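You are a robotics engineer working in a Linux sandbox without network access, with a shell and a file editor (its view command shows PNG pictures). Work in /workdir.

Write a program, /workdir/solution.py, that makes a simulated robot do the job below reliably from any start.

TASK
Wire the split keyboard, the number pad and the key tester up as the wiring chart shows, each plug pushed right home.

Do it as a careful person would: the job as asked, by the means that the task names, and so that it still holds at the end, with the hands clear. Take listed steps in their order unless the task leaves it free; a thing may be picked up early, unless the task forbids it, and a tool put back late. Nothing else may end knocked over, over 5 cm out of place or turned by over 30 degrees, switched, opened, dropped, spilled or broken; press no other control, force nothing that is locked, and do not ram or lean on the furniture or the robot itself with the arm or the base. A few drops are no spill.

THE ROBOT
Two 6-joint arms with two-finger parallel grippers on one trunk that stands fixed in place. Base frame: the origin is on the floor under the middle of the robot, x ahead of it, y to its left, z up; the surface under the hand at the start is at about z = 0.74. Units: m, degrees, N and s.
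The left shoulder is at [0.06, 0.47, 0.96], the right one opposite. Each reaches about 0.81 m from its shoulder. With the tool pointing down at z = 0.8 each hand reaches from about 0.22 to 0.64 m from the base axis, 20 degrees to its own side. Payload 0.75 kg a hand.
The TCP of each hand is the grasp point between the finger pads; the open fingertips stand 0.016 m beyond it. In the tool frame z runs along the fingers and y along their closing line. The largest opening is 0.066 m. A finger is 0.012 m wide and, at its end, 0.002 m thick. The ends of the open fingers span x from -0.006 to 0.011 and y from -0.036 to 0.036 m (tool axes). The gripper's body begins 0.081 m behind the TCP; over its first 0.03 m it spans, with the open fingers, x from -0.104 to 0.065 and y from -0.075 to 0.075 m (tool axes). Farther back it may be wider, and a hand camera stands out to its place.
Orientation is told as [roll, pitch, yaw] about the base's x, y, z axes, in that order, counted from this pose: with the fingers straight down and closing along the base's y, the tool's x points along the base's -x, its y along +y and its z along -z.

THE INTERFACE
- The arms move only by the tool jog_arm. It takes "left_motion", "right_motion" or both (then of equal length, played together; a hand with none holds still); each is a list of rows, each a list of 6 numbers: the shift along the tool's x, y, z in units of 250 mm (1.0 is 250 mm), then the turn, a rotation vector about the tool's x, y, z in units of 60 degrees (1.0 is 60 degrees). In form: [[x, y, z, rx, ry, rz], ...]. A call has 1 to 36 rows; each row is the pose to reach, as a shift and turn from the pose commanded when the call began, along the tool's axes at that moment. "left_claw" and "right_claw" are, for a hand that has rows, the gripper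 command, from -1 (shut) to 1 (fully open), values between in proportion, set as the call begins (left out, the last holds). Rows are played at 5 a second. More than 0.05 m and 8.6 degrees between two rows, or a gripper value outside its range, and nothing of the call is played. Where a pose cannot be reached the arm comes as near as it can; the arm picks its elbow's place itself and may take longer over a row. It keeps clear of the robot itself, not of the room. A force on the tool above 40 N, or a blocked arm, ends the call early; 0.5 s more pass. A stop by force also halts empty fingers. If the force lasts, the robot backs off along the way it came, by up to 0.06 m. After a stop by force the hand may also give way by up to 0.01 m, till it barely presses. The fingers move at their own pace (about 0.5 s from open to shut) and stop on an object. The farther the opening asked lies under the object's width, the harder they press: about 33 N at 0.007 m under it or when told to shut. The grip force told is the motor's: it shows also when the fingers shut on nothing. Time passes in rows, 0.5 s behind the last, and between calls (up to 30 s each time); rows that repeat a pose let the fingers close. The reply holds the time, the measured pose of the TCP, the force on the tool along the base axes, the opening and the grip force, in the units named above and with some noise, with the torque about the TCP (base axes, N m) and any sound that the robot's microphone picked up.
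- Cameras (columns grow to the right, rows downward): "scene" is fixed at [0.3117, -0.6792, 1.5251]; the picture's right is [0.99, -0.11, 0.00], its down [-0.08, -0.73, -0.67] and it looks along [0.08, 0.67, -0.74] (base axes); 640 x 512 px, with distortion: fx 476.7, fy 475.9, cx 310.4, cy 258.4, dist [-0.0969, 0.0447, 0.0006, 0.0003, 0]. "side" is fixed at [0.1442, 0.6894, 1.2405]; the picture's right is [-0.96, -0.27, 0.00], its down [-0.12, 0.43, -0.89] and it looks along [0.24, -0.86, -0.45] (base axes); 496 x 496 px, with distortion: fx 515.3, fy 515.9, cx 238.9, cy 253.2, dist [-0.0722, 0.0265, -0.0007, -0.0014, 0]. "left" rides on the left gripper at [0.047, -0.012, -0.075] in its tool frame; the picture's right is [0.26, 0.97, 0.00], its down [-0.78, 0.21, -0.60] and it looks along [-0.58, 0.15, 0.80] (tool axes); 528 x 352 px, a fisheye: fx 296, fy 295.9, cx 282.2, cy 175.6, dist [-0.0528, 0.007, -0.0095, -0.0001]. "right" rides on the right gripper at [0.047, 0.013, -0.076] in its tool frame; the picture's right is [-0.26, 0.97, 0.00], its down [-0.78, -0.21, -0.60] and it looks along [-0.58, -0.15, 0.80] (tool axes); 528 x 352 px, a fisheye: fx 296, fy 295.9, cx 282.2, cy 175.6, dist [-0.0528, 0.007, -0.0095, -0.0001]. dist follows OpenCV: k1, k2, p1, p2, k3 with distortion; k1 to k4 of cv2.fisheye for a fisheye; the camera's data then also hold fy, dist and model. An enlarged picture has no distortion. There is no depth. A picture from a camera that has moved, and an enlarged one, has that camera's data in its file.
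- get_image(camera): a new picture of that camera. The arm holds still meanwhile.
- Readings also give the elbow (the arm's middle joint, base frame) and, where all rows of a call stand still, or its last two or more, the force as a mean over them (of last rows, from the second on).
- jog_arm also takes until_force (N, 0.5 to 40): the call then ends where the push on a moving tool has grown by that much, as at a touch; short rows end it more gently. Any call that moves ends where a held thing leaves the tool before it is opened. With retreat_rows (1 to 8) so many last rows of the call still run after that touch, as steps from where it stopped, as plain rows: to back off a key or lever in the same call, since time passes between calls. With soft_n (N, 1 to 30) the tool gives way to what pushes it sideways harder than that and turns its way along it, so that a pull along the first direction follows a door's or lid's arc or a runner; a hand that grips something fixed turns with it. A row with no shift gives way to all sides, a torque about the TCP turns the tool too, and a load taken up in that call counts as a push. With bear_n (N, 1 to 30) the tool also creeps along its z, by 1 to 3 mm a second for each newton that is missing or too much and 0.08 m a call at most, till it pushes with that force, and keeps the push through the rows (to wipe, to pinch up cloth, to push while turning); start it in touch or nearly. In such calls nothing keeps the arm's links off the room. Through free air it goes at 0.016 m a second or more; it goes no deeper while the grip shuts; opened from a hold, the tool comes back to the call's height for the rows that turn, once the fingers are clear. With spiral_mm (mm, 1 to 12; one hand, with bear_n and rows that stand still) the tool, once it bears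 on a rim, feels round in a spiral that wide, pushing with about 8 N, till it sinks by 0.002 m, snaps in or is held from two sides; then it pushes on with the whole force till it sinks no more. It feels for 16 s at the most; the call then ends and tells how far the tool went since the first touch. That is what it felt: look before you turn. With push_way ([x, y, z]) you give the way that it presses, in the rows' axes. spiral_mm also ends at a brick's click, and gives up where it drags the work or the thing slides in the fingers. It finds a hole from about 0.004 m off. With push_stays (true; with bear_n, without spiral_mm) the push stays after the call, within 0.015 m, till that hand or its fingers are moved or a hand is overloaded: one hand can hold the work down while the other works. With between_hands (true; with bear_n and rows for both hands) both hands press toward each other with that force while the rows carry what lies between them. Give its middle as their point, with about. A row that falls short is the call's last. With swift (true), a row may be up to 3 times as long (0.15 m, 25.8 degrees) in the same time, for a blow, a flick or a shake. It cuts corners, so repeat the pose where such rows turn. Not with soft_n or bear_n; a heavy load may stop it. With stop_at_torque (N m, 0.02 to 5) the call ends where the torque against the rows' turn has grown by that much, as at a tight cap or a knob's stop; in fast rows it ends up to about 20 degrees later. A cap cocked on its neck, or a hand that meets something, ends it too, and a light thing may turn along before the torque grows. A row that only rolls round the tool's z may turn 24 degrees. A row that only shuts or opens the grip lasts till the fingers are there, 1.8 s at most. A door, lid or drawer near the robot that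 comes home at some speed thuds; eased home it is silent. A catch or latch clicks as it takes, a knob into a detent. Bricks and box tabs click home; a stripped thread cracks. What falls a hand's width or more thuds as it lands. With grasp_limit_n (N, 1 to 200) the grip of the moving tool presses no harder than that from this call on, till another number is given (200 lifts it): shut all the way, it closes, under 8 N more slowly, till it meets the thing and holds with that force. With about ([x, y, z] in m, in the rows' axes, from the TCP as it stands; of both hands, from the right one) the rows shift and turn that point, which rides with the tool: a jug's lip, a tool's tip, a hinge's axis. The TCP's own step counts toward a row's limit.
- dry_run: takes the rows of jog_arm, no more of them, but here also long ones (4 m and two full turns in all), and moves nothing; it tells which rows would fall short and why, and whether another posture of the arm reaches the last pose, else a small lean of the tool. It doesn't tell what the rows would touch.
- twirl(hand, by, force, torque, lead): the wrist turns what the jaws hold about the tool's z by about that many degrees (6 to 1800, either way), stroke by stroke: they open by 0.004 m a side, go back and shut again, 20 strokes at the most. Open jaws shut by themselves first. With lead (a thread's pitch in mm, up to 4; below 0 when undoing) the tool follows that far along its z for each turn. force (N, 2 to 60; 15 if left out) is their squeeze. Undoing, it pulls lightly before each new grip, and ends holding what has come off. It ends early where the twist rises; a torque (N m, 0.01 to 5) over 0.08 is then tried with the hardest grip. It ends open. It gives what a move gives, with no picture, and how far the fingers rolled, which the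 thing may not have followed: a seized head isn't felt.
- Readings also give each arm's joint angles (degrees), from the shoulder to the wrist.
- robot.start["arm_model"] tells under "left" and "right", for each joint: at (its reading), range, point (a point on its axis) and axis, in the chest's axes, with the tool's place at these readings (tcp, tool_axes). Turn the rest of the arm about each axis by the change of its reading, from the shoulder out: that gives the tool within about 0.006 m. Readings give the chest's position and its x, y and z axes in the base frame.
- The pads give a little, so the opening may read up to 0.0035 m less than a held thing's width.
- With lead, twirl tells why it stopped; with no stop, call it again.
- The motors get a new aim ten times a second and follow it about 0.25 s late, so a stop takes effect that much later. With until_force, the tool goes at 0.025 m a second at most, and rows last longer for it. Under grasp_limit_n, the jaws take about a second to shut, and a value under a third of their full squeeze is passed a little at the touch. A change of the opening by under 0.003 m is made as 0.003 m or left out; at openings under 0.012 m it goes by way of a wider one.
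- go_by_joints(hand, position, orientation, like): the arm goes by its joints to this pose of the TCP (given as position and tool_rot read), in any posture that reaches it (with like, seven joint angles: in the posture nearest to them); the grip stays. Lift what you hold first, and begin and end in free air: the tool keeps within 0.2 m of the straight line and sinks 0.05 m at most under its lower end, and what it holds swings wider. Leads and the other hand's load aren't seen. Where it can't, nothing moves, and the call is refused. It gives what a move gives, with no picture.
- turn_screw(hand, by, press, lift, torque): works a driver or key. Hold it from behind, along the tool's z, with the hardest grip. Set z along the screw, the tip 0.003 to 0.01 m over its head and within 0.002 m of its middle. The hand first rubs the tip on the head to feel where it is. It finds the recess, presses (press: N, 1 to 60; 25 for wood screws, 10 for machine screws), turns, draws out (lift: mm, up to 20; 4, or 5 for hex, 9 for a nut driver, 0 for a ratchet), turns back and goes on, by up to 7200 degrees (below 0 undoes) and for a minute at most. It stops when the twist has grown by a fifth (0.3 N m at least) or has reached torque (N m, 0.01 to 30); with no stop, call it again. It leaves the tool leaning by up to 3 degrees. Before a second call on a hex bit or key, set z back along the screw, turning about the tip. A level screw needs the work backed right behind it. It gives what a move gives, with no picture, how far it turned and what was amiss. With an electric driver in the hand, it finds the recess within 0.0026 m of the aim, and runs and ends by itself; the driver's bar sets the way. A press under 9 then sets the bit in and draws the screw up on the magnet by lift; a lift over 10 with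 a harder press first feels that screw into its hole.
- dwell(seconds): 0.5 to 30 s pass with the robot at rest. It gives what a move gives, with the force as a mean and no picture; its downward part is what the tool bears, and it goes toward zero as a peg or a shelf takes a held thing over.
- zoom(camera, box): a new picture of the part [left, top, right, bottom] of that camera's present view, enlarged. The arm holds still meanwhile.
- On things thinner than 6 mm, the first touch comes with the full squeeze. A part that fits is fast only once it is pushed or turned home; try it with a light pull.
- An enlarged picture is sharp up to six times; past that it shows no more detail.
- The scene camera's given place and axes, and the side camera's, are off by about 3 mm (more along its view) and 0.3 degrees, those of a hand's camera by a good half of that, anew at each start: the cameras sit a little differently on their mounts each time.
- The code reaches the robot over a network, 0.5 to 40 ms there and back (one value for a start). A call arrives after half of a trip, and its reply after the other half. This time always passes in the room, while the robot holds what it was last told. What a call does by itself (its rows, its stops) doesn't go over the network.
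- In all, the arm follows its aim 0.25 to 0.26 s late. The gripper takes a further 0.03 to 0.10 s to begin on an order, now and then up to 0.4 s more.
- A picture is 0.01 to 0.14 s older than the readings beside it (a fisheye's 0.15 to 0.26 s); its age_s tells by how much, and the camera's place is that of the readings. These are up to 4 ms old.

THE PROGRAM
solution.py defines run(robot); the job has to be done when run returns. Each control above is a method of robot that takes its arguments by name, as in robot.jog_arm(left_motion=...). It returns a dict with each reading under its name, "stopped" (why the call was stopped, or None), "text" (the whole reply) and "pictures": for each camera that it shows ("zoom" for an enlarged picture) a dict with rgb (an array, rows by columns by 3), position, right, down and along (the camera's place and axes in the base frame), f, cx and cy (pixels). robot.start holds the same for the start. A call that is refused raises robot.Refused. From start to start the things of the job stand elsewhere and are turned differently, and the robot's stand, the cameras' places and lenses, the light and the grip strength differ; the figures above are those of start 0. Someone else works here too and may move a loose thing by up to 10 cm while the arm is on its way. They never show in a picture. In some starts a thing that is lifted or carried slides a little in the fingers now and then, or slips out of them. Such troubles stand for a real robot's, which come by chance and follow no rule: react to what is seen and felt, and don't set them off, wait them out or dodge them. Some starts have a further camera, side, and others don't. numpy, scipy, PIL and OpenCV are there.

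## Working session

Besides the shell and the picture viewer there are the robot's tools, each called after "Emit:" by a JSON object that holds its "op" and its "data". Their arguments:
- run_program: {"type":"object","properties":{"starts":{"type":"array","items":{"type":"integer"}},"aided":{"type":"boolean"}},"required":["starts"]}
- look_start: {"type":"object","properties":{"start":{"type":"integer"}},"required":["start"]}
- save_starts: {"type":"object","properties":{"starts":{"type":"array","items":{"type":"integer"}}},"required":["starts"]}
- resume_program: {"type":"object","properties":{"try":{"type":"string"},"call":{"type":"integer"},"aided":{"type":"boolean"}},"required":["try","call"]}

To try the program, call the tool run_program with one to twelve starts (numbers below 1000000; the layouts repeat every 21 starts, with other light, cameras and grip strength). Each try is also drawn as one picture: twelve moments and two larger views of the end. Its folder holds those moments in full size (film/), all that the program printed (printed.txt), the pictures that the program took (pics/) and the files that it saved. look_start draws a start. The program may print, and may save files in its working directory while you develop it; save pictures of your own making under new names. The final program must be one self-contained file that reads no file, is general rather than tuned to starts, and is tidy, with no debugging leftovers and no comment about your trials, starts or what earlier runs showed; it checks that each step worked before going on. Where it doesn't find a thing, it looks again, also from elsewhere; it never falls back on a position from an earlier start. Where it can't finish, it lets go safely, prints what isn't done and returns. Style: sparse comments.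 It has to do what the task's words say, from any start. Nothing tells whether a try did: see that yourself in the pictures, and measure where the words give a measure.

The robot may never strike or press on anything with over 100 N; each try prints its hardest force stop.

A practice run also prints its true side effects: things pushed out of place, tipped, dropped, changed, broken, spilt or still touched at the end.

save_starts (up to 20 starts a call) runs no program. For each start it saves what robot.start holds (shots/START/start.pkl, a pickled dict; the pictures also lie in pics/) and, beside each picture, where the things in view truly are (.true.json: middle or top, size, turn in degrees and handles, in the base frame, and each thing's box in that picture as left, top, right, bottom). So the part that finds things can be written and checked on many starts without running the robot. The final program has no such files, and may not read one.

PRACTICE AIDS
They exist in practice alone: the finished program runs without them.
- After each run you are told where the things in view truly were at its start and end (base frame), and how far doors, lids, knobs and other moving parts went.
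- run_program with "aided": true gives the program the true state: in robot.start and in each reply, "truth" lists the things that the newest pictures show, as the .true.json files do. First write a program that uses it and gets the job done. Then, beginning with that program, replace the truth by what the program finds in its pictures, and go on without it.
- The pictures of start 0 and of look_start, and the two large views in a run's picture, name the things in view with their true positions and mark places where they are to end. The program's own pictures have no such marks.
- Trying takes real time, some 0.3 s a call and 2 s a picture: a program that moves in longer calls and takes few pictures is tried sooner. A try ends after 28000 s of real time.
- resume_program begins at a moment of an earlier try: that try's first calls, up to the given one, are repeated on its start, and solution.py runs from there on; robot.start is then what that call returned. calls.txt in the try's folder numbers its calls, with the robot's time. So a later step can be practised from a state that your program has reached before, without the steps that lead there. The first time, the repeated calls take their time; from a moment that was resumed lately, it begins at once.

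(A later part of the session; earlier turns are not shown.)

```bash
cd /workdir; cat src/60_job.py
```

```text
# The row of devices from left to right: half width, height, and the sockets' labels, kinds and places (mm).
DEVICES = {'power pack': (30, 66, [('OUT', 'barrel', 0)]),
           'key tester': (65, 55, [('POWER', 'barrel', 42), ('USB 1', 'usb_a', 0), ('USB 2', 'usb_a', -42)]),
           'number pad': (44, 41, [('USB', 'usb_c', 0)]),
           'main half': (65, 41, [('USB', 'usb_c', 35), ('LINK', 'jack', -40)]),
           'second half': (65, 41, [('LINK', 'jack', 40)])}
PITCHES = range(0, -45, -4)
NO_FORCE = np.zeros(3)
CARRY_HEIGHT = TABLE + 0.048
EMPTY, STARTED, HOME = range(3)
SEATED = np.vstack([np.insert(patch(-26, 0, -6, 6, 4), 2, 5, 1), np.insert(patch(-50, -26, 0, 0, 4), 2, 2, 1)]) * MM
# Ways in which a plug may have moved in the fingers: along, up (mm) and tilted (degrees).
SLIPS = [(0, 0, 0), (0, 0, -12), (0, 0, 12), (4, 0, 0), (-4, 0, 0), (0, -4, 0), (4, 0, -12), (-4, 0, 12),
         (0, 0, -24), (0, 0, 24), (8, 0, 0), (-8, 0, 0), (-12, 0, 0), (12, 0, 0), (0, -5, 20), (0, -5, -20)]


class Setback(Exception):
    """A step did not work; the hand lets go and the job is planned anew."""


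class Socket:
    def __init__(self, device, label, kind, offset):
        self.device, self.name, self.kind, self.offset = device, f'{device} {label}', kind, offset * MM
        self.pin, self.colour, self.sort = PINS[kind][0] * MM, None, None
        self.pose, self.state, self.shortfall, self.tries, self.pushes, self.detours = None, EMPTY, 0.0, 0, 0, 0

    def face(self):
        """The middle of the device's front, at the table."""
        return self.pose @ shift(0, -self.offset, -SOCKET_HEIGHTS[self.kind])


def grasp_of(kind, pitch, flipped=False, clearance=1.2 * MM):
    """The tool in a plug's frame, with the fingertips so far above the plug's underside."""
    R = tool_axes(pitch, 180 * flipped)
    back = 13.5 + (0 if flipped else 0.6 * np.clip(pitch + 16, 0, 10))
    tips = np.c_[FINGER[:2, 0], [0, 0], FINGER[:2, 1]] * MM
    drop = ((PAD - tips) @ R.T)[:, 2].max()
    return frame(R, np.array([-back * MM, 0, drop - BODIES[kind][2] / 2 * MM + clearance]) - R @ PAD)


def stance(plug):
    """A plug's pose, leaning only as far as the fingers need to follow it; level where it stands on edge."""
    roll, pitch, yaw = angles(plug.pose)
    roll = np.sign(roll) * np.clip(abs(roll) - 7, 0, 26) * (abs(roll) < 42 or plug.kind in ROUND)
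    return frame(euler(roll, np.sign(pitch) * np.clip(abs(pitch) - 4, 0, 14), yaw), plug.pose[:3, 3])


def landing(grasp, opening, strands):
    """Where along a plug the fingers can come down with the least of other cables caught, and how much that is."""
    caught = {offset: in_fingers(shift(offset) @ grasp, opening, strands).sum() for offset in np.arange(-30, 13, 6) * MM}
    offset = min(caught, key=lambda offset: caught[offset] + abs(offset) / MM)
    return offset, caught[offset]


def distance_to(point, corners):
    corners = np.array(corners)[:, :2]
    line = corners[:-1] + np.linspace(0, 1, 20)[:, None, None] * np.diff(corners, axis=0)
    return norm(line - point[:2], axis=-1).min()


def blocks(pose, socket):
    x, y, _ = carry(inv(socket.pose) @ pose, np.outer([6, -13, -30], EYE[0]) * MM).T
    return SOCKET_HEIGHTS[socket.kind] < 0.02 and ((x > -0.058) & (np.abs(y) < 0.02)).any()


class Order:
    """Finds the moves that tangle the cables least. The cables' ends lie side by side, each in a lane along the row.

    Where the ends of two cables alternate, a plug of the lower cable would hook the upper one if it were carried over it.
    So a plug of the upper cable is laid aside first, unless its own way to its socket parts the two.
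    """

    def __init__(self, sockets, jobs):
        self.sockets, self.start = sockets, tuple(dict(jobs).get(socket) for socket in sockets)
        self.seats = [Plug(*socket.sort, socket.pose, 3) for socket in sockets]
        self.ends = {colour: [k for k, socket in enumerate(sockets) if socket.colour == colour] for colour in CABLES}
        self.front = min(socket.pose[0, 3] for socket in sockets)
        ends = [plug or seat for plug, seat in zip(self.start, self.seats)]
        for (_, plug), colour in product(jobs, CABLES):
            for k, twin in (self.ends[colour], self.ends[colour][::-1]) if colour != plug.colour else ():
                self.keep_side(plug, ends[k], ends[twin])
        self.woven = [pair for pair in permutations(CABLES, 2)
                      if self.alternate(self.lanes(self.start), pair) and any(plug.colour in pair for _, plug in jobs)]

    @staticmethod
    def keep_side(plug, end, twin):
        """Puts a plug's lane on that side of an end further ahead on which it lies of that end's cord."""
        x, y, _ = plug.middle()
        marks = plug.marks.get(end.colour, np.zeros((0, 2)))
        cord = min(marks[np.abs(marks[:, 0] - x) < 0.003, 1], key=lambda y: abs(y - end.lane), default=np.inf)
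        if end.middle()[0] > x + 0.02 and abs(cord - end.lane) < min(0.08, abs(cord - twin.lane)):
            if (y - cord) * (plug.lane - end.lane) < 0:
                plug.lane = end.lane + np.sign(y - cord) * MM

    def lanes(self, plugs):
        return [(plug or seat).lane for plug, seat in zip(plugs, self.seats)]

    def alternate(self, lanes, pair):
        return sum(lanes[a] < lanes[b] for a in self.ends[pair[0]] for b in self.ends[pair[1]]) % 2

    def overlap(self, pair):
        """The middle of the stretch that two alternating cables share."""
        return np.median([self.lanes(self.start)[k] for colour in pair for k in self.ends[colour]])

    @lru_cache(None)
    def trail(self, plug, goal):
        """Where the cord will run once a plug is at a goal."""
        head = carry(goal.pose, np.outer([-55] if goal in self.seats else [-13, -55], EYE[0]) * MM)
        tail = carry(plug.pose, np.outer([-55, -110], EYE[0]) * MM)
        tail[:, 0] = np.minimum(tail[:, 0], head[-1, 0] - [0.04, 0.08])
        return np.vstack([head, tail])

    @lru_cache(None)
    def hindrance(self, k, plug, goal, j, other):
        """What it costs to move a plug before another: its cable is laid over the other plug, or the like."""
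        trail, cord = self.trail(plug, goal), carry(other.pose, [[-0.035, 0, 0], [-0.11, 0, 0]])
        return (4 * max(0, 1 - distance_to(other.middle(), trail) / 0.04)
                + 6 * (goal in self.seats and blocks(other.pose, self.sockets[k]))
                + max(0, 1 - distance_to(carry(self.seats[j].pose, [-0.04, 0, 0]), trail) / 0.03)
                + 2 * max(0, 1 - distance_to(plug.middle(), cord) / 0.025))

    @lru_cache(None)
    def clears(self, plug, goal, other):
        """Whether the cord comes to lie on the same side of another plug as its own plug does."""
        x, y, _ = other.middle()
        return (np.interp(x, *self.trail(plug, goal)[::-1, :2].T) - y) * (goal.lane - other.lane) > 0

    def move(self, plugs, layers, k, goal):
        """What it costs to carry a plug to a goal, and which cables then lie on which."""
        lanes, plug = self.lanes(plugs), plugs[k]
        cost = sum(self.hindrance(k, plug, goal, j, other) for j, other in enumerate(plugs) if other and j != k)
        passed = [j for j, lane in enumerate(lanes) if (lane - plug.lane) * (lane - goal.lane) < 0]
        for j in sorted(passed, key=lambda j: abs(lanes[j] - plug.lane)):
            pair = plug.colour, self.sockets[j].colour
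            if pair[0] == pair[1]:
                cost += 3
                continue
            if not self.alternate(lanes, pair):
                cost += 2 * (pair[::-1] in layers)
            elif pair[::-1] in layers or (plugs[j] and not self.clears(plug, goal, plugs[j])):
                cost += 8 + 4 * bool(plugs[j])
            lanes[k], layers = lanes[j] + 1e-6 * np.sign(goal.lane - plug.lane), layers - {pair[::-1]} | {pair}
        return cost, layers

    @lru_cache(None)
    def laid(self, plug, other, lane):
        x = max(min(plug.middle()[0], other.middle()[0] + 0.02), self.front - 0.133)
        return Plug(*plug.sort, shift(x + 0.013, lane, TABLE), plug.quality)

    def goals(self, plugs, layers, k):
        """Where a plug may go, and what that costs: into its socket, or just past a plug of a cable under its own."""
        lanes, plug = self.lanes(plugs), plugs[k]
        yield 0.3 * all(plugs[j] for j in self.ends[plug.colour]) * sum(map(bool, plugs))**0.5, self.seats[k]
        for other in filter(None, plugs if plug is self.start[k] else ()):
            pair, way = (plug.colour, other.colour), other.lane - plug.lane
            if pair in layers and pair in self.woven and self.alternate(lanes, pair) and abs(way) < 0.1:
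                room = min([0.1] + [abs(lane - other.lane) for lane in lanes if (lane - other.lane) * way > 0])
                cost = 1.5 + 8 * abs(way) + 3 * self.sockets[k].detours + 6 * max(0, 2.2 - other.quality)
                yield cost, self.laid(plug, other, other.lane + np.sign(way) * room / 2)

    def best(self, layers):
        """The cheapest moves that end with all plugs in, as (socket, plug, shift aside or None, layers after it)."""
        queue, done, turn = [(0, 0, self.start, frozenset(layers), [])], set(), 0
        while True:
            cost, _, plugs, layers, moves = heappop(queue)
            if not any(plugs):
                log('  plan %.1f' % cost, len(done), ' '.join(s.colour[0] + s.name[-1] * (s.colour == 'red') + s.kind[-1] * ('usb' in s.kind) + s.name[0] * (s.colour == 'green') + ('' if w is None else '>%d' % (w[1] * 1e3)) for s, _, w, _ in moves))
                return moves
            if (plugs, layers) in done:
                continue
            done.add((plugs, layers))
            for k, (socket, plug) in enumerate(zip(self.sockets, plugs)):
                for fee, goal in self.goals(plugs, layers, k) if plug else ():
                    aside, (more, after) = None if goal in self.seats else goal, self.move(plugs, layers, k, goal)
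                    more += 0 if moves else 2 * socket.tries + 3 * max(0, 2.2 - plug.quality)
                    move, turn = (socket, plug, aside and aside.middle() - plug.middle(), after), turn + 1
                    heappush(queue, (cost + fee + more, turn, plugs[:k] + (aside,) + plugs[k + 1:], after, moves + [move]))


class Wiring:
    def __init__(self, robot):
        self.rig = Rig(robot)
        self.arms, self.look = self.rig.arms, self.rig.look
        self.sockets = [Socket(device, *entry) for device, (_, _, entries) in DEVICES.items() for entry in entries]
        self.surveyed, self.squared, self.rounds, self.snaps, self.pops = False, set(), 0, 0, 0
        self.loose, self.clutter, self.misses, self.held, self.trouble = [], [], [], None, None
        self.crossings, self.layers, self.fumbles, self.on_edge = [], set(), Counter(), Counter()

    def having(self, *states):
        return [socket for socket in self.sockets if socket.state in states]

    # Getting about

    def rise(self, arm, height=TABLE + 0.09):
        T = arm.pose()
        if T[2, 3] < height - 0.02:
            arm.step(shift(-0.004, 0, height - T[2, 3]) @ T, force=NO_FORCE, rest=0)

    def fly(self, arm, goal):
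        """Takes an empty hand to a goal over the top of the cables; by its joints where the straight way is barred."""
        above = shift(z=max(0.01, TABLE + 0.075 - goal[2, 3])) @ goal
        for by_joints in (False, True):
            self.rise(arm)
            if by_joints or not arm.anchored:
                arm.anchor(shift(z=0.03) @ (arm.as_read(above) if by_joints else arm.reading()))
            via = [above] if norm(arm.pose()[:2, 3] - goal[:2, 3]) > 0.03 else []
            if arm.step(goal, via, claw=WIDE_OPEN) and arm.anchored:
                return
            if self.rig.reply['stopped']:
                raise Setback('the hand was stopped on its way')
        if norm(arm.pose()[:3, 3] - goal[:3, 3]) > 0.03:
            raise Setback('the hand cannot get there')

    def park(self, arm):
        goal = frame(tool_axes(5), [0.32, arm.sign * 0.36, TABLE + 0.26])
        if norm(arm.pose()[:3, 3] - goal[:3, 3]) > 0.04:
            self.fly(arm, goal)

    def travel(self, arm, goal):
        self.park(self.arms[arm is self.arms[0]])
        self.fly(arm, goal)

    def easiest(self, goal_at):
        """The arm and the pitch that reach goal_at(pitch) best."""
        cost, k, pitch = min((arm.strain(goal_at(pitch)) + ((pitch + 16) / 12)**2, k, pitch)
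                             for k, arm in enumerate(self.arms) for pitch in PITCHES[3:])
        if cost == np.inf:
            return self.arms[int(goal_at(0)[1, 3] < 0)], PITCHES[-1]
        return self.arms[k], pitch

    def obstructed(self, tool, opening):
        """Whether the hand would meet the table, a device or a plug that is in."""
        points = carry(tool, hand_points(opening))
        for socket in self.sockets:
            half_width, height, _ = DEVICES[socket.device]
            x, y, z = carry(inv(socket.face()), points).T / MM
            if ((x > -1.5) & (np.abs(y) < half_width + 8) & (z < height + 8)).any():
                return True
            if socket.state != EMPTY and in_fingers(tool, opening, carry(socket.pose, SEATED), True).any():
                return True
        return points[:len(HAND), 2].min() < TABLE + 0.008

    # The chart and the sockets

    def chart_views(self):
        """Views of the chart behind the row, each with the board's rough plane: the first pictures, then new ones."""
        board = frame(euler(pitch=25), [0.77, 0.04, TABLE + 0.12])
        for picture in self.rig.robot.start['pictures'].values():
            yield View(picture), board
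        for aside, arm in product((0.08, -0.1, 0, 0.2, -0.22), self.arms):
            place = np.array([0.32, aside / 2 + 0.15 * arm.sign, TABLE + 0.29 - 0.03 * (self.rounds % 3)])
            x, y, _ = carry(board, [0, aside, 0]) - place
            self.travel(arm, frame(tool_axes(-12, np.degrees(np.arctan2(y, x))), place))
            yield self.look(arm, box_points(shift(y=aside) @ board, 0, 0, 260, 60)), shift(y=aside) @ board

    def study_chart(self):
        for view, board in self.chart_views():
            row = read_chart(view, board, [socket.kind for socket in self.sockets])
            log('  chart', row)
            if row:
                for socket, colour in zip(self.sockets, row):
                    socket.colour, socket.sort = colour, (colour, socket.kind)
                return
        raise Setback('the chart cannot be read')

    def sockets_in(self, arm, view, T, depth, half_width, half_height):
        """The empty sockets about T. They stand upright, which tells the hand's true tilt."""
        found = find_sockets(view, T, depth, half_width, half_height)
        if found:
            weight = 1 if view.scale(T) > 4 else 0.6
            arm.correct(weight * np.mean([turn_of(level(S)[:3, :3] @ S[:3, :3].T) for _, S in found], 0))
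        found = [(kind, level(arm.pose() @ inv(view.tool) @ S)) for kind, S in found]
< truncated lines 275-741 >
...seen else 14) or seen
            if seen and depth == -0.013:
                break
        if not seen and socket.tries < 2:
            raise Setback(f'{socket.name} does not show past the plug')
        arm.step(self.tool_for(plug, socket, -0.009))
        for depth in (-6.5, -4.5, -3.5, -3, -2.5):
            arm.nudge(carry(plug.in_hand, [socket.pin, 0, 0]), carry(socket.pose, [depth * MM, 0, 0]), learn=depth < -4)
            if depth in (-6.5, -3.5):
                self.sight(arm, plug, socket, 3)
            tip = self.tip(arm, plug, socket)
            log('  glide', depth, tip * 1e3)
            if depth > -5 and np.abs(tip[1:]).max() < 0.8 * MM:
                break
        arm.nudge(carry(plug.in_hand, [socket.pin, 0, 0]), carry(socket.pose, [1.0 * MM, 0, 0]), learn=False)

    def snapped(self):
        return self.rig.snaps > self.snaps

    def enter(self, arm, plug, socket):
        """Steers the pin over the plate under a light push till it sinks in; gives that push, or None."""
        push, aside, depth = 0.0, np.zeros(2), -np.inf
        for _ in range(14):
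            if self.snapped():
                break
            self.sight(arm, plug)
            reached = self.tip(arm, plug, socket)[0]
            if push > 4 and reached < min(-0.7, depth + 0.3) * MM:
                # The pin bears on the plate, so that is nearer along the line of sight than it looked.
                ray = (socket.pose - arm.pose() @ arm.camera)[:3, 3]
                socket.pose = shift(*ray * reached / (ray @ socket.pose[:3, 0])) @ socket.pose
                log('  nearer', reached * 1e3)
                push = 3.0
            depth, *miss = self.tip(arm, plug, socket) / MM
            log('  enter %.0f' % push, aside, np.r_[depth, miss], np.array(arm.value('contact_force')))
            off = np.abs(miss)
            if push > 11 or (depth > 1.0 and off.max() < 3):
                return push
            if off.max() > 5:
                break
            aside = np.where(off > 0.5, aside * (aside * miss < 0) - np.clip(0.5 * np.array(miss), -1, 1), aside / 2)
            aside = np.clip(aside, [-6, -4], [6, 4])
            push = 3.0 if push < 3 or off.max() > 1.9 else push + (3.0 if off.max() < 1.2 else 1.2)
            arm.step(self.tool_for(plug, socket, (depth + 1.5) * MM), force=socket.pose[:3, :3] @ np.r_[push, aside])
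        return push if self.snapped() else None

    def press(self, arm, plug, socket, push):
        """Pushes straight in, ever harder, till the plug snaps, and then once more."""
        stops = 0
        for force in [force for force in (7, 11, 15, 18, 21, 24, 27, 30) if force > push]:
            depth, snapped = self.tip(arm, plug, socket)[0], self.snapped()
            if depth > socket.pin + 3 * MM or (force > 18 and depth < 0.5 * MM and not snapped):
                break
            push = min(push + 3, 30) if snapped else force
            goal = self.tool_for(plug, socket, depth + (0.7 if snapped else 1.5) * MM)
            stops += not arm.step(goal, force=push * socket.pose[:3, 0])
            log('    push', push, self.tip(arm, plug, socket) * 1e3, angles(inv(socket.pose) @ arm.pose() @ plug.in_hand), np.array(arm.value('contact_force')))
            if snapped or stops == 2:
                break
        snapped = self.snapped()
        log('  pressed', '%d' % push, self.tip(arm, plug, socket) * 1e3, int(snapped))
        arm.step(arm.pose(), force=NO_FORCE, rest=1)
        if not snapped:
            self.sight(arm, plug, socket, 4)
        socket.shortfall = 0.0 if snapped else max(0.0, socket.pin - self.tip(arm, plug, socket)[0])
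        socket.state = HOME if snapped else STARTED if socket.shortfall < socket.pin - 2 * MM else EMPTY

    def insert(self, arm, plug, socket):
        self.sight(arm, plug)
        self.check_hold(arm, plug, socket)
        before = self.tool_for(plug, socket, -0.022)
        above = shift(-0.008, 0, CARRY_HEIGHT - TABLE - SOCKET_HEIGHTS[socket.kind]) @ before
        if not arm.step(before, [above], pace=0.025):
            raise Setback('the hand was stopped on its way')
        self.snaps = self.rig.snaps
        for _ in range(4):
            self.line_up(arm, plug, socket)
            push = self.enter(arm, plug, socket)
            if push is not None:
                self.press(arm, plug, socket, push)
            if socket.state != EMPTY:
                return self.let_go(arm)
            log('  missed')
            arm.step(shift(*socket.pose[:3, 0] * -0.016) @ arm.pose(), force=NO_FORCE)
        raise Setback(f'the plug did not go into {socket.name}')

    def push_again(self, socket):
        """Takes hold of a plug that stands out of its socket and pushes it home."""
        log('JOB again', socket.name, socket.shortfall * 1e3)
        socket.pushes += 1
        _, arm, pitch = min(self.ways(socket), key=lambda way: way[0])
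        plug = Plug(*socket.sort, socket.pose @ shift(-socket.shortfall), 3)
        try:
            grasp = grasp_of(plug.kind, pitch)
            self.hover(arm, plug, grasp)
            goal = stance(plug) @ grasp
            self.close_on(arm, goal, goal, BODIES[plug.kind][1] * MM + 0.009)
            plug.in_hand = inv(arm.pose()) @ stance(plug)
            self.sight(arm, plug)
            socket.pose[:3, 3] = carry(arm.pose() @ plug.in_hand, [socket.shortfall, 0, 0])
            self.snaps = self.rig.snaps
            if socket.pushes == 3 and socket.shortfall > 1.5 * MM:
                self.take_out(arm, plug, socket)
            else:
                self.press(arm, plug, socket, 0)
        finally:
            self.let_go(arm)
            self.examine(socket)

    def take_out(self, arm, plug, socket):
        """Draws a plug that will not go home out of its socket, to begin anew."""
        arm.step(self.tool_for(plug, socket, -0.02), force=-4 * socket.pose[:3, 0], pace=0.004)
        socket.state, self.held = EMPTY, (arm, plug, socket)
        self.put_down()

    # Planning

    def hold_cost(self, arm, tool, opening):
        return np.inf if self.obstructed(tool, opening) else arm.strain(tool) + 0.3 * arm.strain(shift(z=0.04) @ tool)

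    def grasp_cost(self, arm, pose, kind, pitch, flipped=False):
        return self.hold_cost(arm, level(pose) @ grasp_of(kind, pitch, flipped), BODIES[kind][1] * MM + 0.009)

    def ways(self, socket):
        """The arms and pitches that can push a plug into this socket, as (cost, arm, pitch)."""
        liked, ways = -16 + (0, -6, 5)[socket.tries % 3], []
        for arm, pitch in product(self.arms, PITCHES):
            strain, steeper = (arm.strain(socket.pose @ grasp_of(socket.kind, pitch + more), 0.5) for more in (0, 2.5))
            cost = strain + 5 * (steeper == np.inf) + ((pitch - liked) / 14)**2 + max(0, -32 - pitch) / 3
            if cost < np.inf:
                ways.append((cost, arm, pitch))
        if not ways:
            raise Setback(f'{socket.name} is out of reach')
        least = min(way[0] for way in ways)
        return [(cost - least, arm, pitch) for cost, arm, pitch in ways]

    def best_way(self, pose, socket, ways):
        return min(((cost + self.grasp_cost(arm, pose, socket.kind, pitch), arm, pitch) for cost, arm, pitch in ways),
                   key=lambda way: way[0])

    def free_spot(self, arm, plug, socket, wish):
        """A clear place to lay a held plug down, from which it can be plugged in; in the lane of wish, if there is one."""
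        front = min(other.pose[0, 3] for other in self.sockets)
        ways, here, facing, spots = self.ways(socket), plug.middle(), heading(plug.pose), []
        yaws = (0, -40, 40) if abs(facing) < 90 else np.sign(facing) * np.array([0, 40, 80, 120])
        lanes = here[1] + np.arange(-0.2, 0.201, 0.02) if wish is None else [wish[1]]
        for back, lane, yaw in product((0.045, 0.07, 0.095, 0.12), lanes, yaws):
            middle = np.array([front - back - 0.013, lane, TABLE + BODIES[plug.kind][2] / 2 * MM])
            spot = frame(euler(yaw=yaw), middle) @ shift(0.013)
            detour = 5 * norm(middle - here) if wish is None else 40 * abs(middle[0] - wish[0])
            cost = (detour + 12 * abs(middle[1] - socket.pose[1, 3]) + abs(yaw) / 20
                    + min(self.crowding(middle, plug.colour), 6)
                    + 4 * any(blocks(spot, other) for other in self.having(EMPTY)))
            if self.before_row(middle) and self.has_slack(socket, carry(spot, [-0.04, 0, 0]), 0.027):
                spots.append((cost, spot))
        best = (np.inf, None)
        for cost, spot in sorted(spots, key=lambda item: item[0]):
            if cost < best[0]:
                cost += self.hold_cost(arm, spot @ inv(plug.in_hand), BODIES[plug.kind][1] * MM + 0.011)
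            if cost < best[0]:
                cost += 2 * np.mean([min(self.best_way(spot @ frame(euler(yaw=swing)), socket, ways)[0], 8)
                                     for swing in (0, -25, 25)])
                best = min(best, (cost, spot), key=lambda item: item[0])
        return best[1]

    def shift_plug(self, plug, socket, aside):
        """Moves a plug to a better place on the table; by the shift aside, where that is given."""
        holds = [(self.grasp_cost(arm, plug.pose, plug.kind, pitch, flipped) + ((pitch + 16) / 16)**2 + 3 * flipped,
                  k, pitch, flipped) for k, arm in enumerate(self.arms) for pitch in PITCHES for flipped in (False, True)]
        if min(holds)[0] == np.inf or self.fumbles[plug.sort] % 4 == 2:
            return self.drag(plug, socket)
        _, k, pitch, flipped = min(holds)
        log('SHIFT', plug.colour, k, pitch, flipped)
        self.pick(self.arms[k], plug, socket, pitch, flipped)
        self.put_down(None if aside is None else plug.middle() + aside)

    def twin(self, socket):
        return next(other for other in self.sockets if other.colour == socket.colour and other is not socket)

    def jobs(self):
        """The empty sockets, each with its loose plug."""
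        jobs = []
        for socket in self.having(EMPTY):
            mates = [plug for plug in self.loose if plug.sort == socket.sort and all(plug is not job[1] for job in jobs)]
            side = (socket.pose - self.twin(socket).pose)[1, 3]
            if mates:
                jobs.append((socket, max(mates, key=lambda plug: plug.middle()[1] * side)))
        if not jobs:
            raise Setback('no loose plug was found')
        return jobs

    def next_move(self, jobs):
        """Plans from which cable lies on which: as they were laid, or else as their foremost crossing shows."""
        order = Order(self.sockets, jobs)
        layers = {pair for pair in self.layers if pair in order.woven}
        for pair in order.woven:
            if pair[0] < pair[1] and not {pair, pair[::-1]} & (layers | {seen for _, seen in self.crossings}):
                y = order.overlap(pair)
                view = self.overview(self.arms[int(y < 0)], [0.31, y, TABLE + 0.22],
                                     box_points(shift(0.3, y, TABLE), -120, 120, 110, 0), 20)
                self.crossings += Floor(view, (0.16, y - 0.15), (0.46, y + 0.15), TABLE + 4 * MM).crossings()
        for _, pair in sorted(self.crossings, reverse=True):
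            layers |= set() if pair[::-1] in layers else {pair}
        log('  order', ' '.join(a[0] + '>' + b[0] for a, b in sorted(layers)), 'woven', ' '.join(a[0] + b[0] for a, b in order.woven if a < b), np.array(order.lanes(order.start)) * 1e3, 'seen', ' '.join('%s>%s%d' % (a[0], b[0], x * 1e3) for x, (a, b) in self.crossings))
        *move, self.layers = order.best(layers)[0]
        return move

    def plug_next(self):
        self.sweep()
        jobs = self.jobs()
        socket, plug, aside = self.next_move(jobs)
        cost, arm, pitch = self.best_way(plug.pose, socket, self.ways(socket))
        blockers = [job for job in jobs if job[1] is not plug and blocks(job[1].pose, socket)]
        log('JOB', socket.name, plug.pose[:3, 3] * 1e3, angles(plug.pose), '%.2f' % plug.quality, arm.side, pitch, '%.1f' % cost, len(blockers))
        socket.tries += 1
        if aside is not None or blockers or cost > 6 + socket.tries or self.fumbles[plug.sort] % 4 == 2:
            socket.detours += aside is not None
            its_socket, in_the_way = blockers[0] if blockers and aside is None else (socket, plug)
            self.shift_plug(in_the_way, its_socket, aside)
            socket.tries -= 1
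            return
        self.locate(arm, socket, pitch)
        if socket.device in self.squared:
            if not self.pick(arm, plug, socket, pitch):
                return self.put_down()
            self.insert(arm, plug, socket)
            self.loose.remove(plug)
            self.examine(socket)

    def advance(self):
        """Does the next step; True once every plug has been seen home."""
        if not self.sockets[0].colour:
            self.study_chart()
        if not self.surveyed:
            self.survey()
        for device in DEVICES:
            empty = [socket for socket in self.having(EMPTY) if socket.device == device]
            if empty and device not in self.squared:
                self.square(min(empty, key=lambda socket: abs(socket.offset)))
        started = [socket for socket in self.having(STARTED) if socket.pushes < 5]
        if self.rig.pops > self.pops or not (started or self.having(EMPTY)):
            for socket in self.having(STARTED, HOME):
                if self.examine(socket) is None:
                    socket.state = STARTED
            self.pops = self.rig.pops
            return not self.having(EMPTY) and all(socket.pushes >= 5 for socket in self.having(STARTED))
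        if started:
            self.push_again(started[0])
        else:
            self.plug_next()
        return False

    def attempt(self, step, *arguments):
        """What a step gives, or None where it went wrong."""
        try:
            return step(*arguments)
        except (Setback, self.rig.robot.Refused, ValueError, cv2.error) as trouble:
            self.trouble = trouble
            log('SETBACK' if isinstance(trouble, Setback) else 'ERROR ' + __import__('traceback').format_exc(), trouble)
            return None

    def free_hand(self):
        if self.held:
            self.attempt(self.put_down)
        if self.held:
            self.attempt(self.let_go, self.held[0])

    def run(self):
        for self.rounds in range(48):
            done = self.attempt(self.advance)
            self.free_hand()
            if done:
                break
        for arm in self.arms:
            self.attempt(self.park, arm)


def run(robot):
    wiring = Wiring(robot)
    wiring.run()
    undone = wiring.having(EMPTY, STARTED)
    for socket in undone:
        print(f'Not done: no plug is home in {socket.name}.')
    if undone and wiring.trouble:
        print(f'Last trouble: {wiring.trouble}.')
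```

```bash
cd /workdir; sed -n 272,520p src/60_job.py
```

```text
            weight = 1 if view.scale(T) > 4 else 0.6
            arm.correct(weight * np.mean([turn_of(level(S)[:3, :3] @ S[:3, :3].T) for _, S in found], 0))
        found = [(kind, level(arm.pose() @ inv(view.tool) @ S)) for kind, S in found]
        log('  sockets', *['%s %s %.1f' % (k, S[:3, 3] * 1e3, heading(S)) for k, S in found], angles(arm.tilt), '%.1f' % heading(arm.spin))
        return found

    def scan(self, arm, x, z, first):
        """One hand's pass along the row. A socket that shows from two places tells the hand's true heading."""
        sightings, errors = [], []
        for y in arm.sign * np.arange(first, -0.02, -0.07):
            self.travel(arm, frame(tool_axes(-8), [x, y, z]))
            T, place = shift(x + 0.15, y, TABLE + 0.021), arm.pose()[:3, 3]
            for kind, S in self.sockets_in(arm, self.look(arm, box_points(T, -56, 56, 78, 27)), T, 56, 68, 22):
                for other_kind, other, before in sightings:
                    seen, true = (other - S)[:3, 3] + place - before, place - before
                    if other_kind == kind and abs((other - S)[1, 3]) < 0.015 and norm(true) > 0.04:
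                        errors.append(np.arctan2(np.cross(seen, true)[2], seen[:2] @ true[:2]))
                sightings.append((kind, S, place))
        error = np.median(errors or [0]) * UP
        log('  yaw', np.degrees(errors))
        arm.correct(error)
        return [(kind, frame(turned(error), place) @ shift(*-place) @ S) for kind, S, place in sightings]

    def survey(self):
        """Looks along the row till every empty socket is found."""
        found, wanted = [], self.having(EMPTY)
        for station in ((0.36, 0.83, 0.4), (0.39, 0.82, 0.43), (0.33, 0.83, 0.37), (0.27, 0.83, 0.45)):
            for kind, S in [sighting for arm in self.arms for sighting in self.scan(arm, *station)]:
                found = [(k, other) for k, other in found if norm(other[:2, 3] - S[:2, 3]) > 0.026] + [(kind, S)]
            found.sort(key=lambda item: -item[1][1, 3])
            if [kind for kind, _ in found] == [socket.kind for socket in wanted]:
                for socket, (_, S) in zip(wanted, found):
                    if socket.pose is not None:
                        self.move_device(socket, S)
                    socket.pose = S
                self.surveyed = True
                return
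        self.surveyed = all(socket.pose is not None for socket in self.sockets)
        raise Setback('not all sockets were found')

    def viewpoint(self, socket, pitch, ahead=0.0, aside=0.0, up=0.0):
        R = tool_axes(pitch, heading(socket.pose))
        height = 0.05 - SOCKET_HEIGHTS[socket.kind] + up
        T = frame(R, carry(socket.pose, [ahead - 0.035, aside, height]) - R @ PAD)
        while self.obstructed(T, WIDE_OPEN):
            T = shift(-0.002, 0, 0.004) @ T
        return T

    def move_device(self, socket, S):
        """Takes S as the socket's pose, and its neighbours along."""
        if socket.pose[0, 3] - S[0, 3] > 0.014 or abs(heading(S) - heading(socket.pose)) > 6:
            self.squared.discard(socket.device)
        change = S @ inv(socket.pose)
        for other in self.sockets:
            if other.device == socket.device:
                other.pose = level(change @ other.pose)

    def see_empty(self, arm, view, socket):
        for kind, S in self.sockets_in(arm, view, socket.pose, 14, 22, 14):
            if kind == socket.kind and abs(S[1, 3] - socket.pose[1, 3]) < (0.021 if kind == 'usb_a' else 0.03):
                self.move_device(socket, S)
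                return True
        return False

    def locate(self, arm, socket, pitch):
        """Measures an empty socket from near by, with the hand that will work on it."""
        for offset in ((0, 0, 0), (0, 0.018, 0.012), (0.015, -0.018, 0.025), (0.02, 0, 0.005)):
            self.travel(arm, self.viewpoint(socket, pitch, *offset))
            if self.see_empty(arm, self.look(arm, box_points(socket.pose, -12, 12, 32, 19)), socket):
                return
        if self.examine(socket) is None:
            self.surveyed = False
        raise Setback(f'{socket.name} is not as it was')

    def square(self, socket):
        """Slides a device back against the rail, which then holds it against the plugs."""
        corner = np.array([FINGER[0, 0], 0, FINGER[0, 1]]) * MM

        def tool_at(pitch, x):
            R, (_, y, z) = tool_axes(pitch), socket.face()[:3, 3]
            return frame(R, [x, y + 0.008 * np.sign(y) * (abs(y) < 0.04), z + 0.019] - R @ corner)

        rail = max(other.face()[0, 3] for other in self.sockets)
        arm, pitch = self.easiest(lambda pitch: tool_at(pitch, rail))
        self.locate(arm, socket, pitch)
        x = socket.face()[0, 3]
        arm.step(tool_at(pitch, x - 0.016), [shift(z=0.03) @ tool_at(pitch, x - 0.016)], claw=0.038)
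        arm.step(tool_at(pitch, x - 0.008))
        force, x = 0, carry(arm.pose(), corner)[0]
        for _ in range(50):
            pushed = arm.step(tool_at(pitch, x + 0.004), force=force * EYE[0], rest=2)
            before, x = x, carry(arm.pose(), corner)[0]
            log('  square', force, carry(arm.pose(), corner) * 1e3, np.array(arm.value('contact_force')))
            stuck = x - before < 0.0015
            if not pushed or (stuck and (force >= 17 or arm.value('contact_force')[0] < -27)):
                break
            force += 3.5 * stuck
        arm.step(tool_at(pitch, x - 0.02), [arm.pose()], force=NO_FORCE, rest=0)
        self.move_device(socket, shift(x, *socket.face()[1:3, 3]) @ inv(socket.face()) @ socket.pose)
        self.locate(arm, socket, pitch)
        self.squared.add(socket.device)

    def examine(self, socket):
        """Looks whether a socket is empty or its plug home or standing out; None where nothing could be told."""
        arm, pitch = self.easiest(lambda pitch: self.viewpoint(socket, pitch, 0.018))
        allowed, shortfalls = (1.15 if socket.kind in ROUND else 0.85) * MM, []
        for aside, up, radius in ((0, 0, 25), (0.015, 0.015, 25), (-0.015, 0.015, 35), (0, 0.03, 55)):
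            self.travel(arm, self.viewpoint(socket, pitch, 0.018, aside, up))
            view = self.look(arm, box_points(socket.pose, -20 - radius, 6, radius - 3, 12))
            shortfall = self.measure_shortfall(view, socket, radius * MM)
            if shortfall is not None:
                shortfalls.append(shortfall)
                if len(shortfalls) == 2 or not allowed - 0.2 * MM < shortfall < 2.5 * MM:
                    break
            elif not shortfalls and self.see_empty(arm, view, socket):
                socket.state = EMPTY
                return EMPTY
        if not shortfalls:
            return None
        socket.shortfall = np.mean(shortfalls)
        socket.state = HOME if socket.shortfall < allowed else STARTED
        return socket.state

    def measure_shortfall(self, view, socket, radius):
        """How far the plug in a socket stands out from being home; None where no plug shows in it."""
        place = socket.pose[:3, 3]
        floor = Floor(view, place[:2] - radius - [0.045, 0.01], place[:2] + radius + [-0.013, 0.01], place[2])
        places = [T[:3, 3] for _, T in floor.candidates(socket.colour) if norm(T[:3, 3] - place) < radius] + [place]
        starts = [frame(euler(yaw=heading(socket.pose) + yaw), p) @ shift(x * MM)
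                  for x, yaw in ((0, 0), (-5, 0), (5, 0), (0, -10), (0, 10)) for p in places]
        P, share = best_fit(view, starts, socket.sort, spread(6, 4), 3)
        if share < 0.45:
            return None
        hidden = view.hidden.copy()
        for cloud in (body_points(socket.kind), pin_points(socket.kind) * [0.2, 1, 1]):
            view.hide(view.pixels(cloud, P), 0.4 * view.scale(P))
        fits = [fit_socket(view, P @ frame(euler(yaw=yaw), [x, 0, 0]), None, spread(2, [1, 1, 2]), 1.2)
                for x in np.arange(0, socket.pin, 2 * MM) for yaw in (0, heading(inv(P) @ socket.pose))]
        S, plate = max(fits, key=lambda fit: fit[1] + likeness(view, fit[0], socket.kind)[0])
        match, view.hidden = likeness(view, S, socket.kind)[0], hidden
        front, eye = carry(inv(S), [P[:3, 3], view.pose[:3, 3]])
        on_axis = front + (eye - front) * front[2] / (front[2] - eye[2])
        askew = BODIES[socket.kind][1] / 2 * MM * max(0, abs((inv(S) @ P)[1, 0]) - 0.02)
        log('  check', socket.name, '%.2f %.2f %.2f' % (share, plate, match), front * 1e3, on_axis * 1e3, '%.2f' % (askew * 1e3))
        if plate < 0.6 or match < 0.6 or abs(front[2]) > 4 * MM or abs(on_axis[1]) > 2 * MM:
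            return None
        socket.pose = frame(socket.pose[:3, :3], S[:3, 3])
        return askew - on_axis[0]

    # Loose plugs

    def unplugged(self, view, candidates, colour):
        """The candidates but the plugs that are in; the farther off the camera, the more these may seem out of place."""
        for socket in self.having(HOME):
            if socket.colour == colour:
                seat, scale = view.pixels([-13 * MM, 0, 0], socket.pose), view.scale(socket.pose)
                spots = [view.pixels([-13 * MM, 0, 0], T) for _, T in candidates]
                alike = [(score - norm(spot - seat) / scale / 50 - abs(heading(inv(socket.pose) @ T)) / 60, k)
                         for k, ((score, T), spot) in enumerate(zip(candidates, spots))
                         if norm(spot - seat) < 18 * scale + 0.1 * view.f[0]]
                seen = spots[max(alike)[1]] if alike else seat
                candidates = [candidate for candidate, spot in zip(candidates, spots)
                              if min(norm(spot - seat), norm(spot - seen)) > 21 * scale]
        return candidates

    def plugs_in(self, view, low, high, wanted, leeway, height=TABLE + 5 * MM):
        floor, plugs = Floor(view, low, high, height), []
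        for colour, kind in sorted(set(wanted)):
            for score, T in self.unplugged(view, floor.candidates(colour), colour):
                plugs.append(fit_candidate(view, score, T, (colour, kind), leeway))
        return floor, [plug for plug in plugs if plug]

    def overview(self, arm, place, points, pitch=5):
        """A look from high up, where the hand errs otherwise than near the table."""
        self.travel(arm, frame(tool_axes(pitch), place))
        view = self.look(arm, points)
        view.pose = shift(*arm.high_error) @ view.pose
        return view

    def sweep(self):
        """Looks over the table for the plugs that are still loose."""
        wanted = [socket.sort for socket in self.having(EMPTY)]
        known = np.array([plug.middle()[1] for plug in self.loose if plug.sort in wanted] or [0.4])
        front = max(socket.pose[0, 3] for socket in self.sockets)
        rows = sorted(np.arange(0.36, -0.37, -0.18), key=lambda y: np.abs(known - y).min() > 0.11)
        seen, self.clutter, self.crossings = [], [], []
        for y, x, height in [(y, 0.32, 0.26) for y in rows] + [(y, 0.35, 0.19) for y in np.arange(0.45, -0.46, -0.18)]:
            arm = self.arms[int(y < 0)]
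            view = self.overview(arm, [x, y + 0.02 * (self.rounds % 3 - 1), TABLE + height],
                                 box_points(shift(front, y, TABLE), 250 - front / MM, 0, 115, 0))
            floor, plugs = self.plugs_in(view, (0.21, y - 0.14), (front + 0.008, y + 0.14), wanted,
                                         spread([6, 6, 4], [3, 3, 12]))
            marks = {colour: floor.points[mask][::5] for colour, mask in floor.masks.items()}
            self.clutter += marks.items()
            self.crossings += floor.crossings()
            for plug in plugs:
                plug.quality -= 0.3 * sum(plug.colour == colour and norm(plug.middle() - place) < 0.025
                                          for colour, place in self.misses)
                plug.finder, plug.marks = arm, marks
            seen += plugs
            self.loose = []
            for plug in sorted(seen, key=lambda plug: -plug.quality):
                same = [other for other in self.loose if other.colour == plug.colour]
                if (sum(other.kind == plug.kind for other in same) < wanted.count(plug.sort)
                        and all(norm(other.middle() - plug.middle()) > 0.018 for other in same)):
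                    self.loose.append(plug)
            if sum(plug.quality > 2.05 for plug in self.loose) == len(wanted):
                break

    def refind(self, arm, plug, radius, leeway):
        """Measures a plug anew; gives the view and the plug's pose, or None."""
        middle = plug.middle()
        view = self.look(arm, box_points(shift(*middle), -radius - 8, radius, radius, 0))
        reach = (radius + 30) * MM
        _, plugs = self.plugs_in(view, middle[:2] - reach, middle[:2] + reach, [plug.sort], leeway, middle[2])
        plugs = [other for other in plugs if other.sharp and norm(other.middle() - middle) < radius * MM
                 and abs(heading(inv(plug.pose) @ other.pose)) < 35]
        if not plugs:
            return None
        plug.pose = max(plugs, key=lambda other: other.quality - 10 * norm(other.middle() - middle)).pose
        return view, plug.pose

    def fumble(self, plug, what):
        """Counts a failed grasp. After one, the plug is taken higher up; after two, it is pulled away by its cord."""
        self.fumbles[plug.sort] += 1
        return Setback(f'the {plug.colour} plug {what}')

    def hover(self, arm, plug, grasp):
        """Brings the open fingers over a plug; gives the far and the near sighting of it."""
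        expected = plug.middle()
        for x, y, z in ((0.008, 0.04, -0.075), (0.015, 0, -0.1), (0.015, -0.03, -0.08)):
            above = level(plug.pose) @ grasp @ shift(x, arm.sign * y, z)
            self.travel(arm, above if arm.strain(above) < np.inf else level(plug.pose) @ grasp @ shift(z=z))
            far = self.refind(arm, plug, 45, spread([6, 6, 8], [4, 4, 12]))
            if far:
                break
        else:
            self.misses.append((plug.colour, plug.middle()))
            raise self.fumble(plug, 'is not where it was')
        for _ in range(3):
            before = level(plug.pose)
            if not arm.step(shift(z=0.028) @ before @ grasp, [shift(z=0.045) @ before @ grasp], claw=0.044):
                raise self.fumble(plug, 'cannot be reached')
            leeway = spread(6, [5, 5, 12])
            near = self.refind(arm, plug, 24, leeway) or self.refind(arm, plug, 40, leeway)
            if not near:
                raise self.fumble(plug, 'does not show from near by')
            if (np.abs(gap(before, level(plug.pose))) < spread(8, 6)).all():
                break
```

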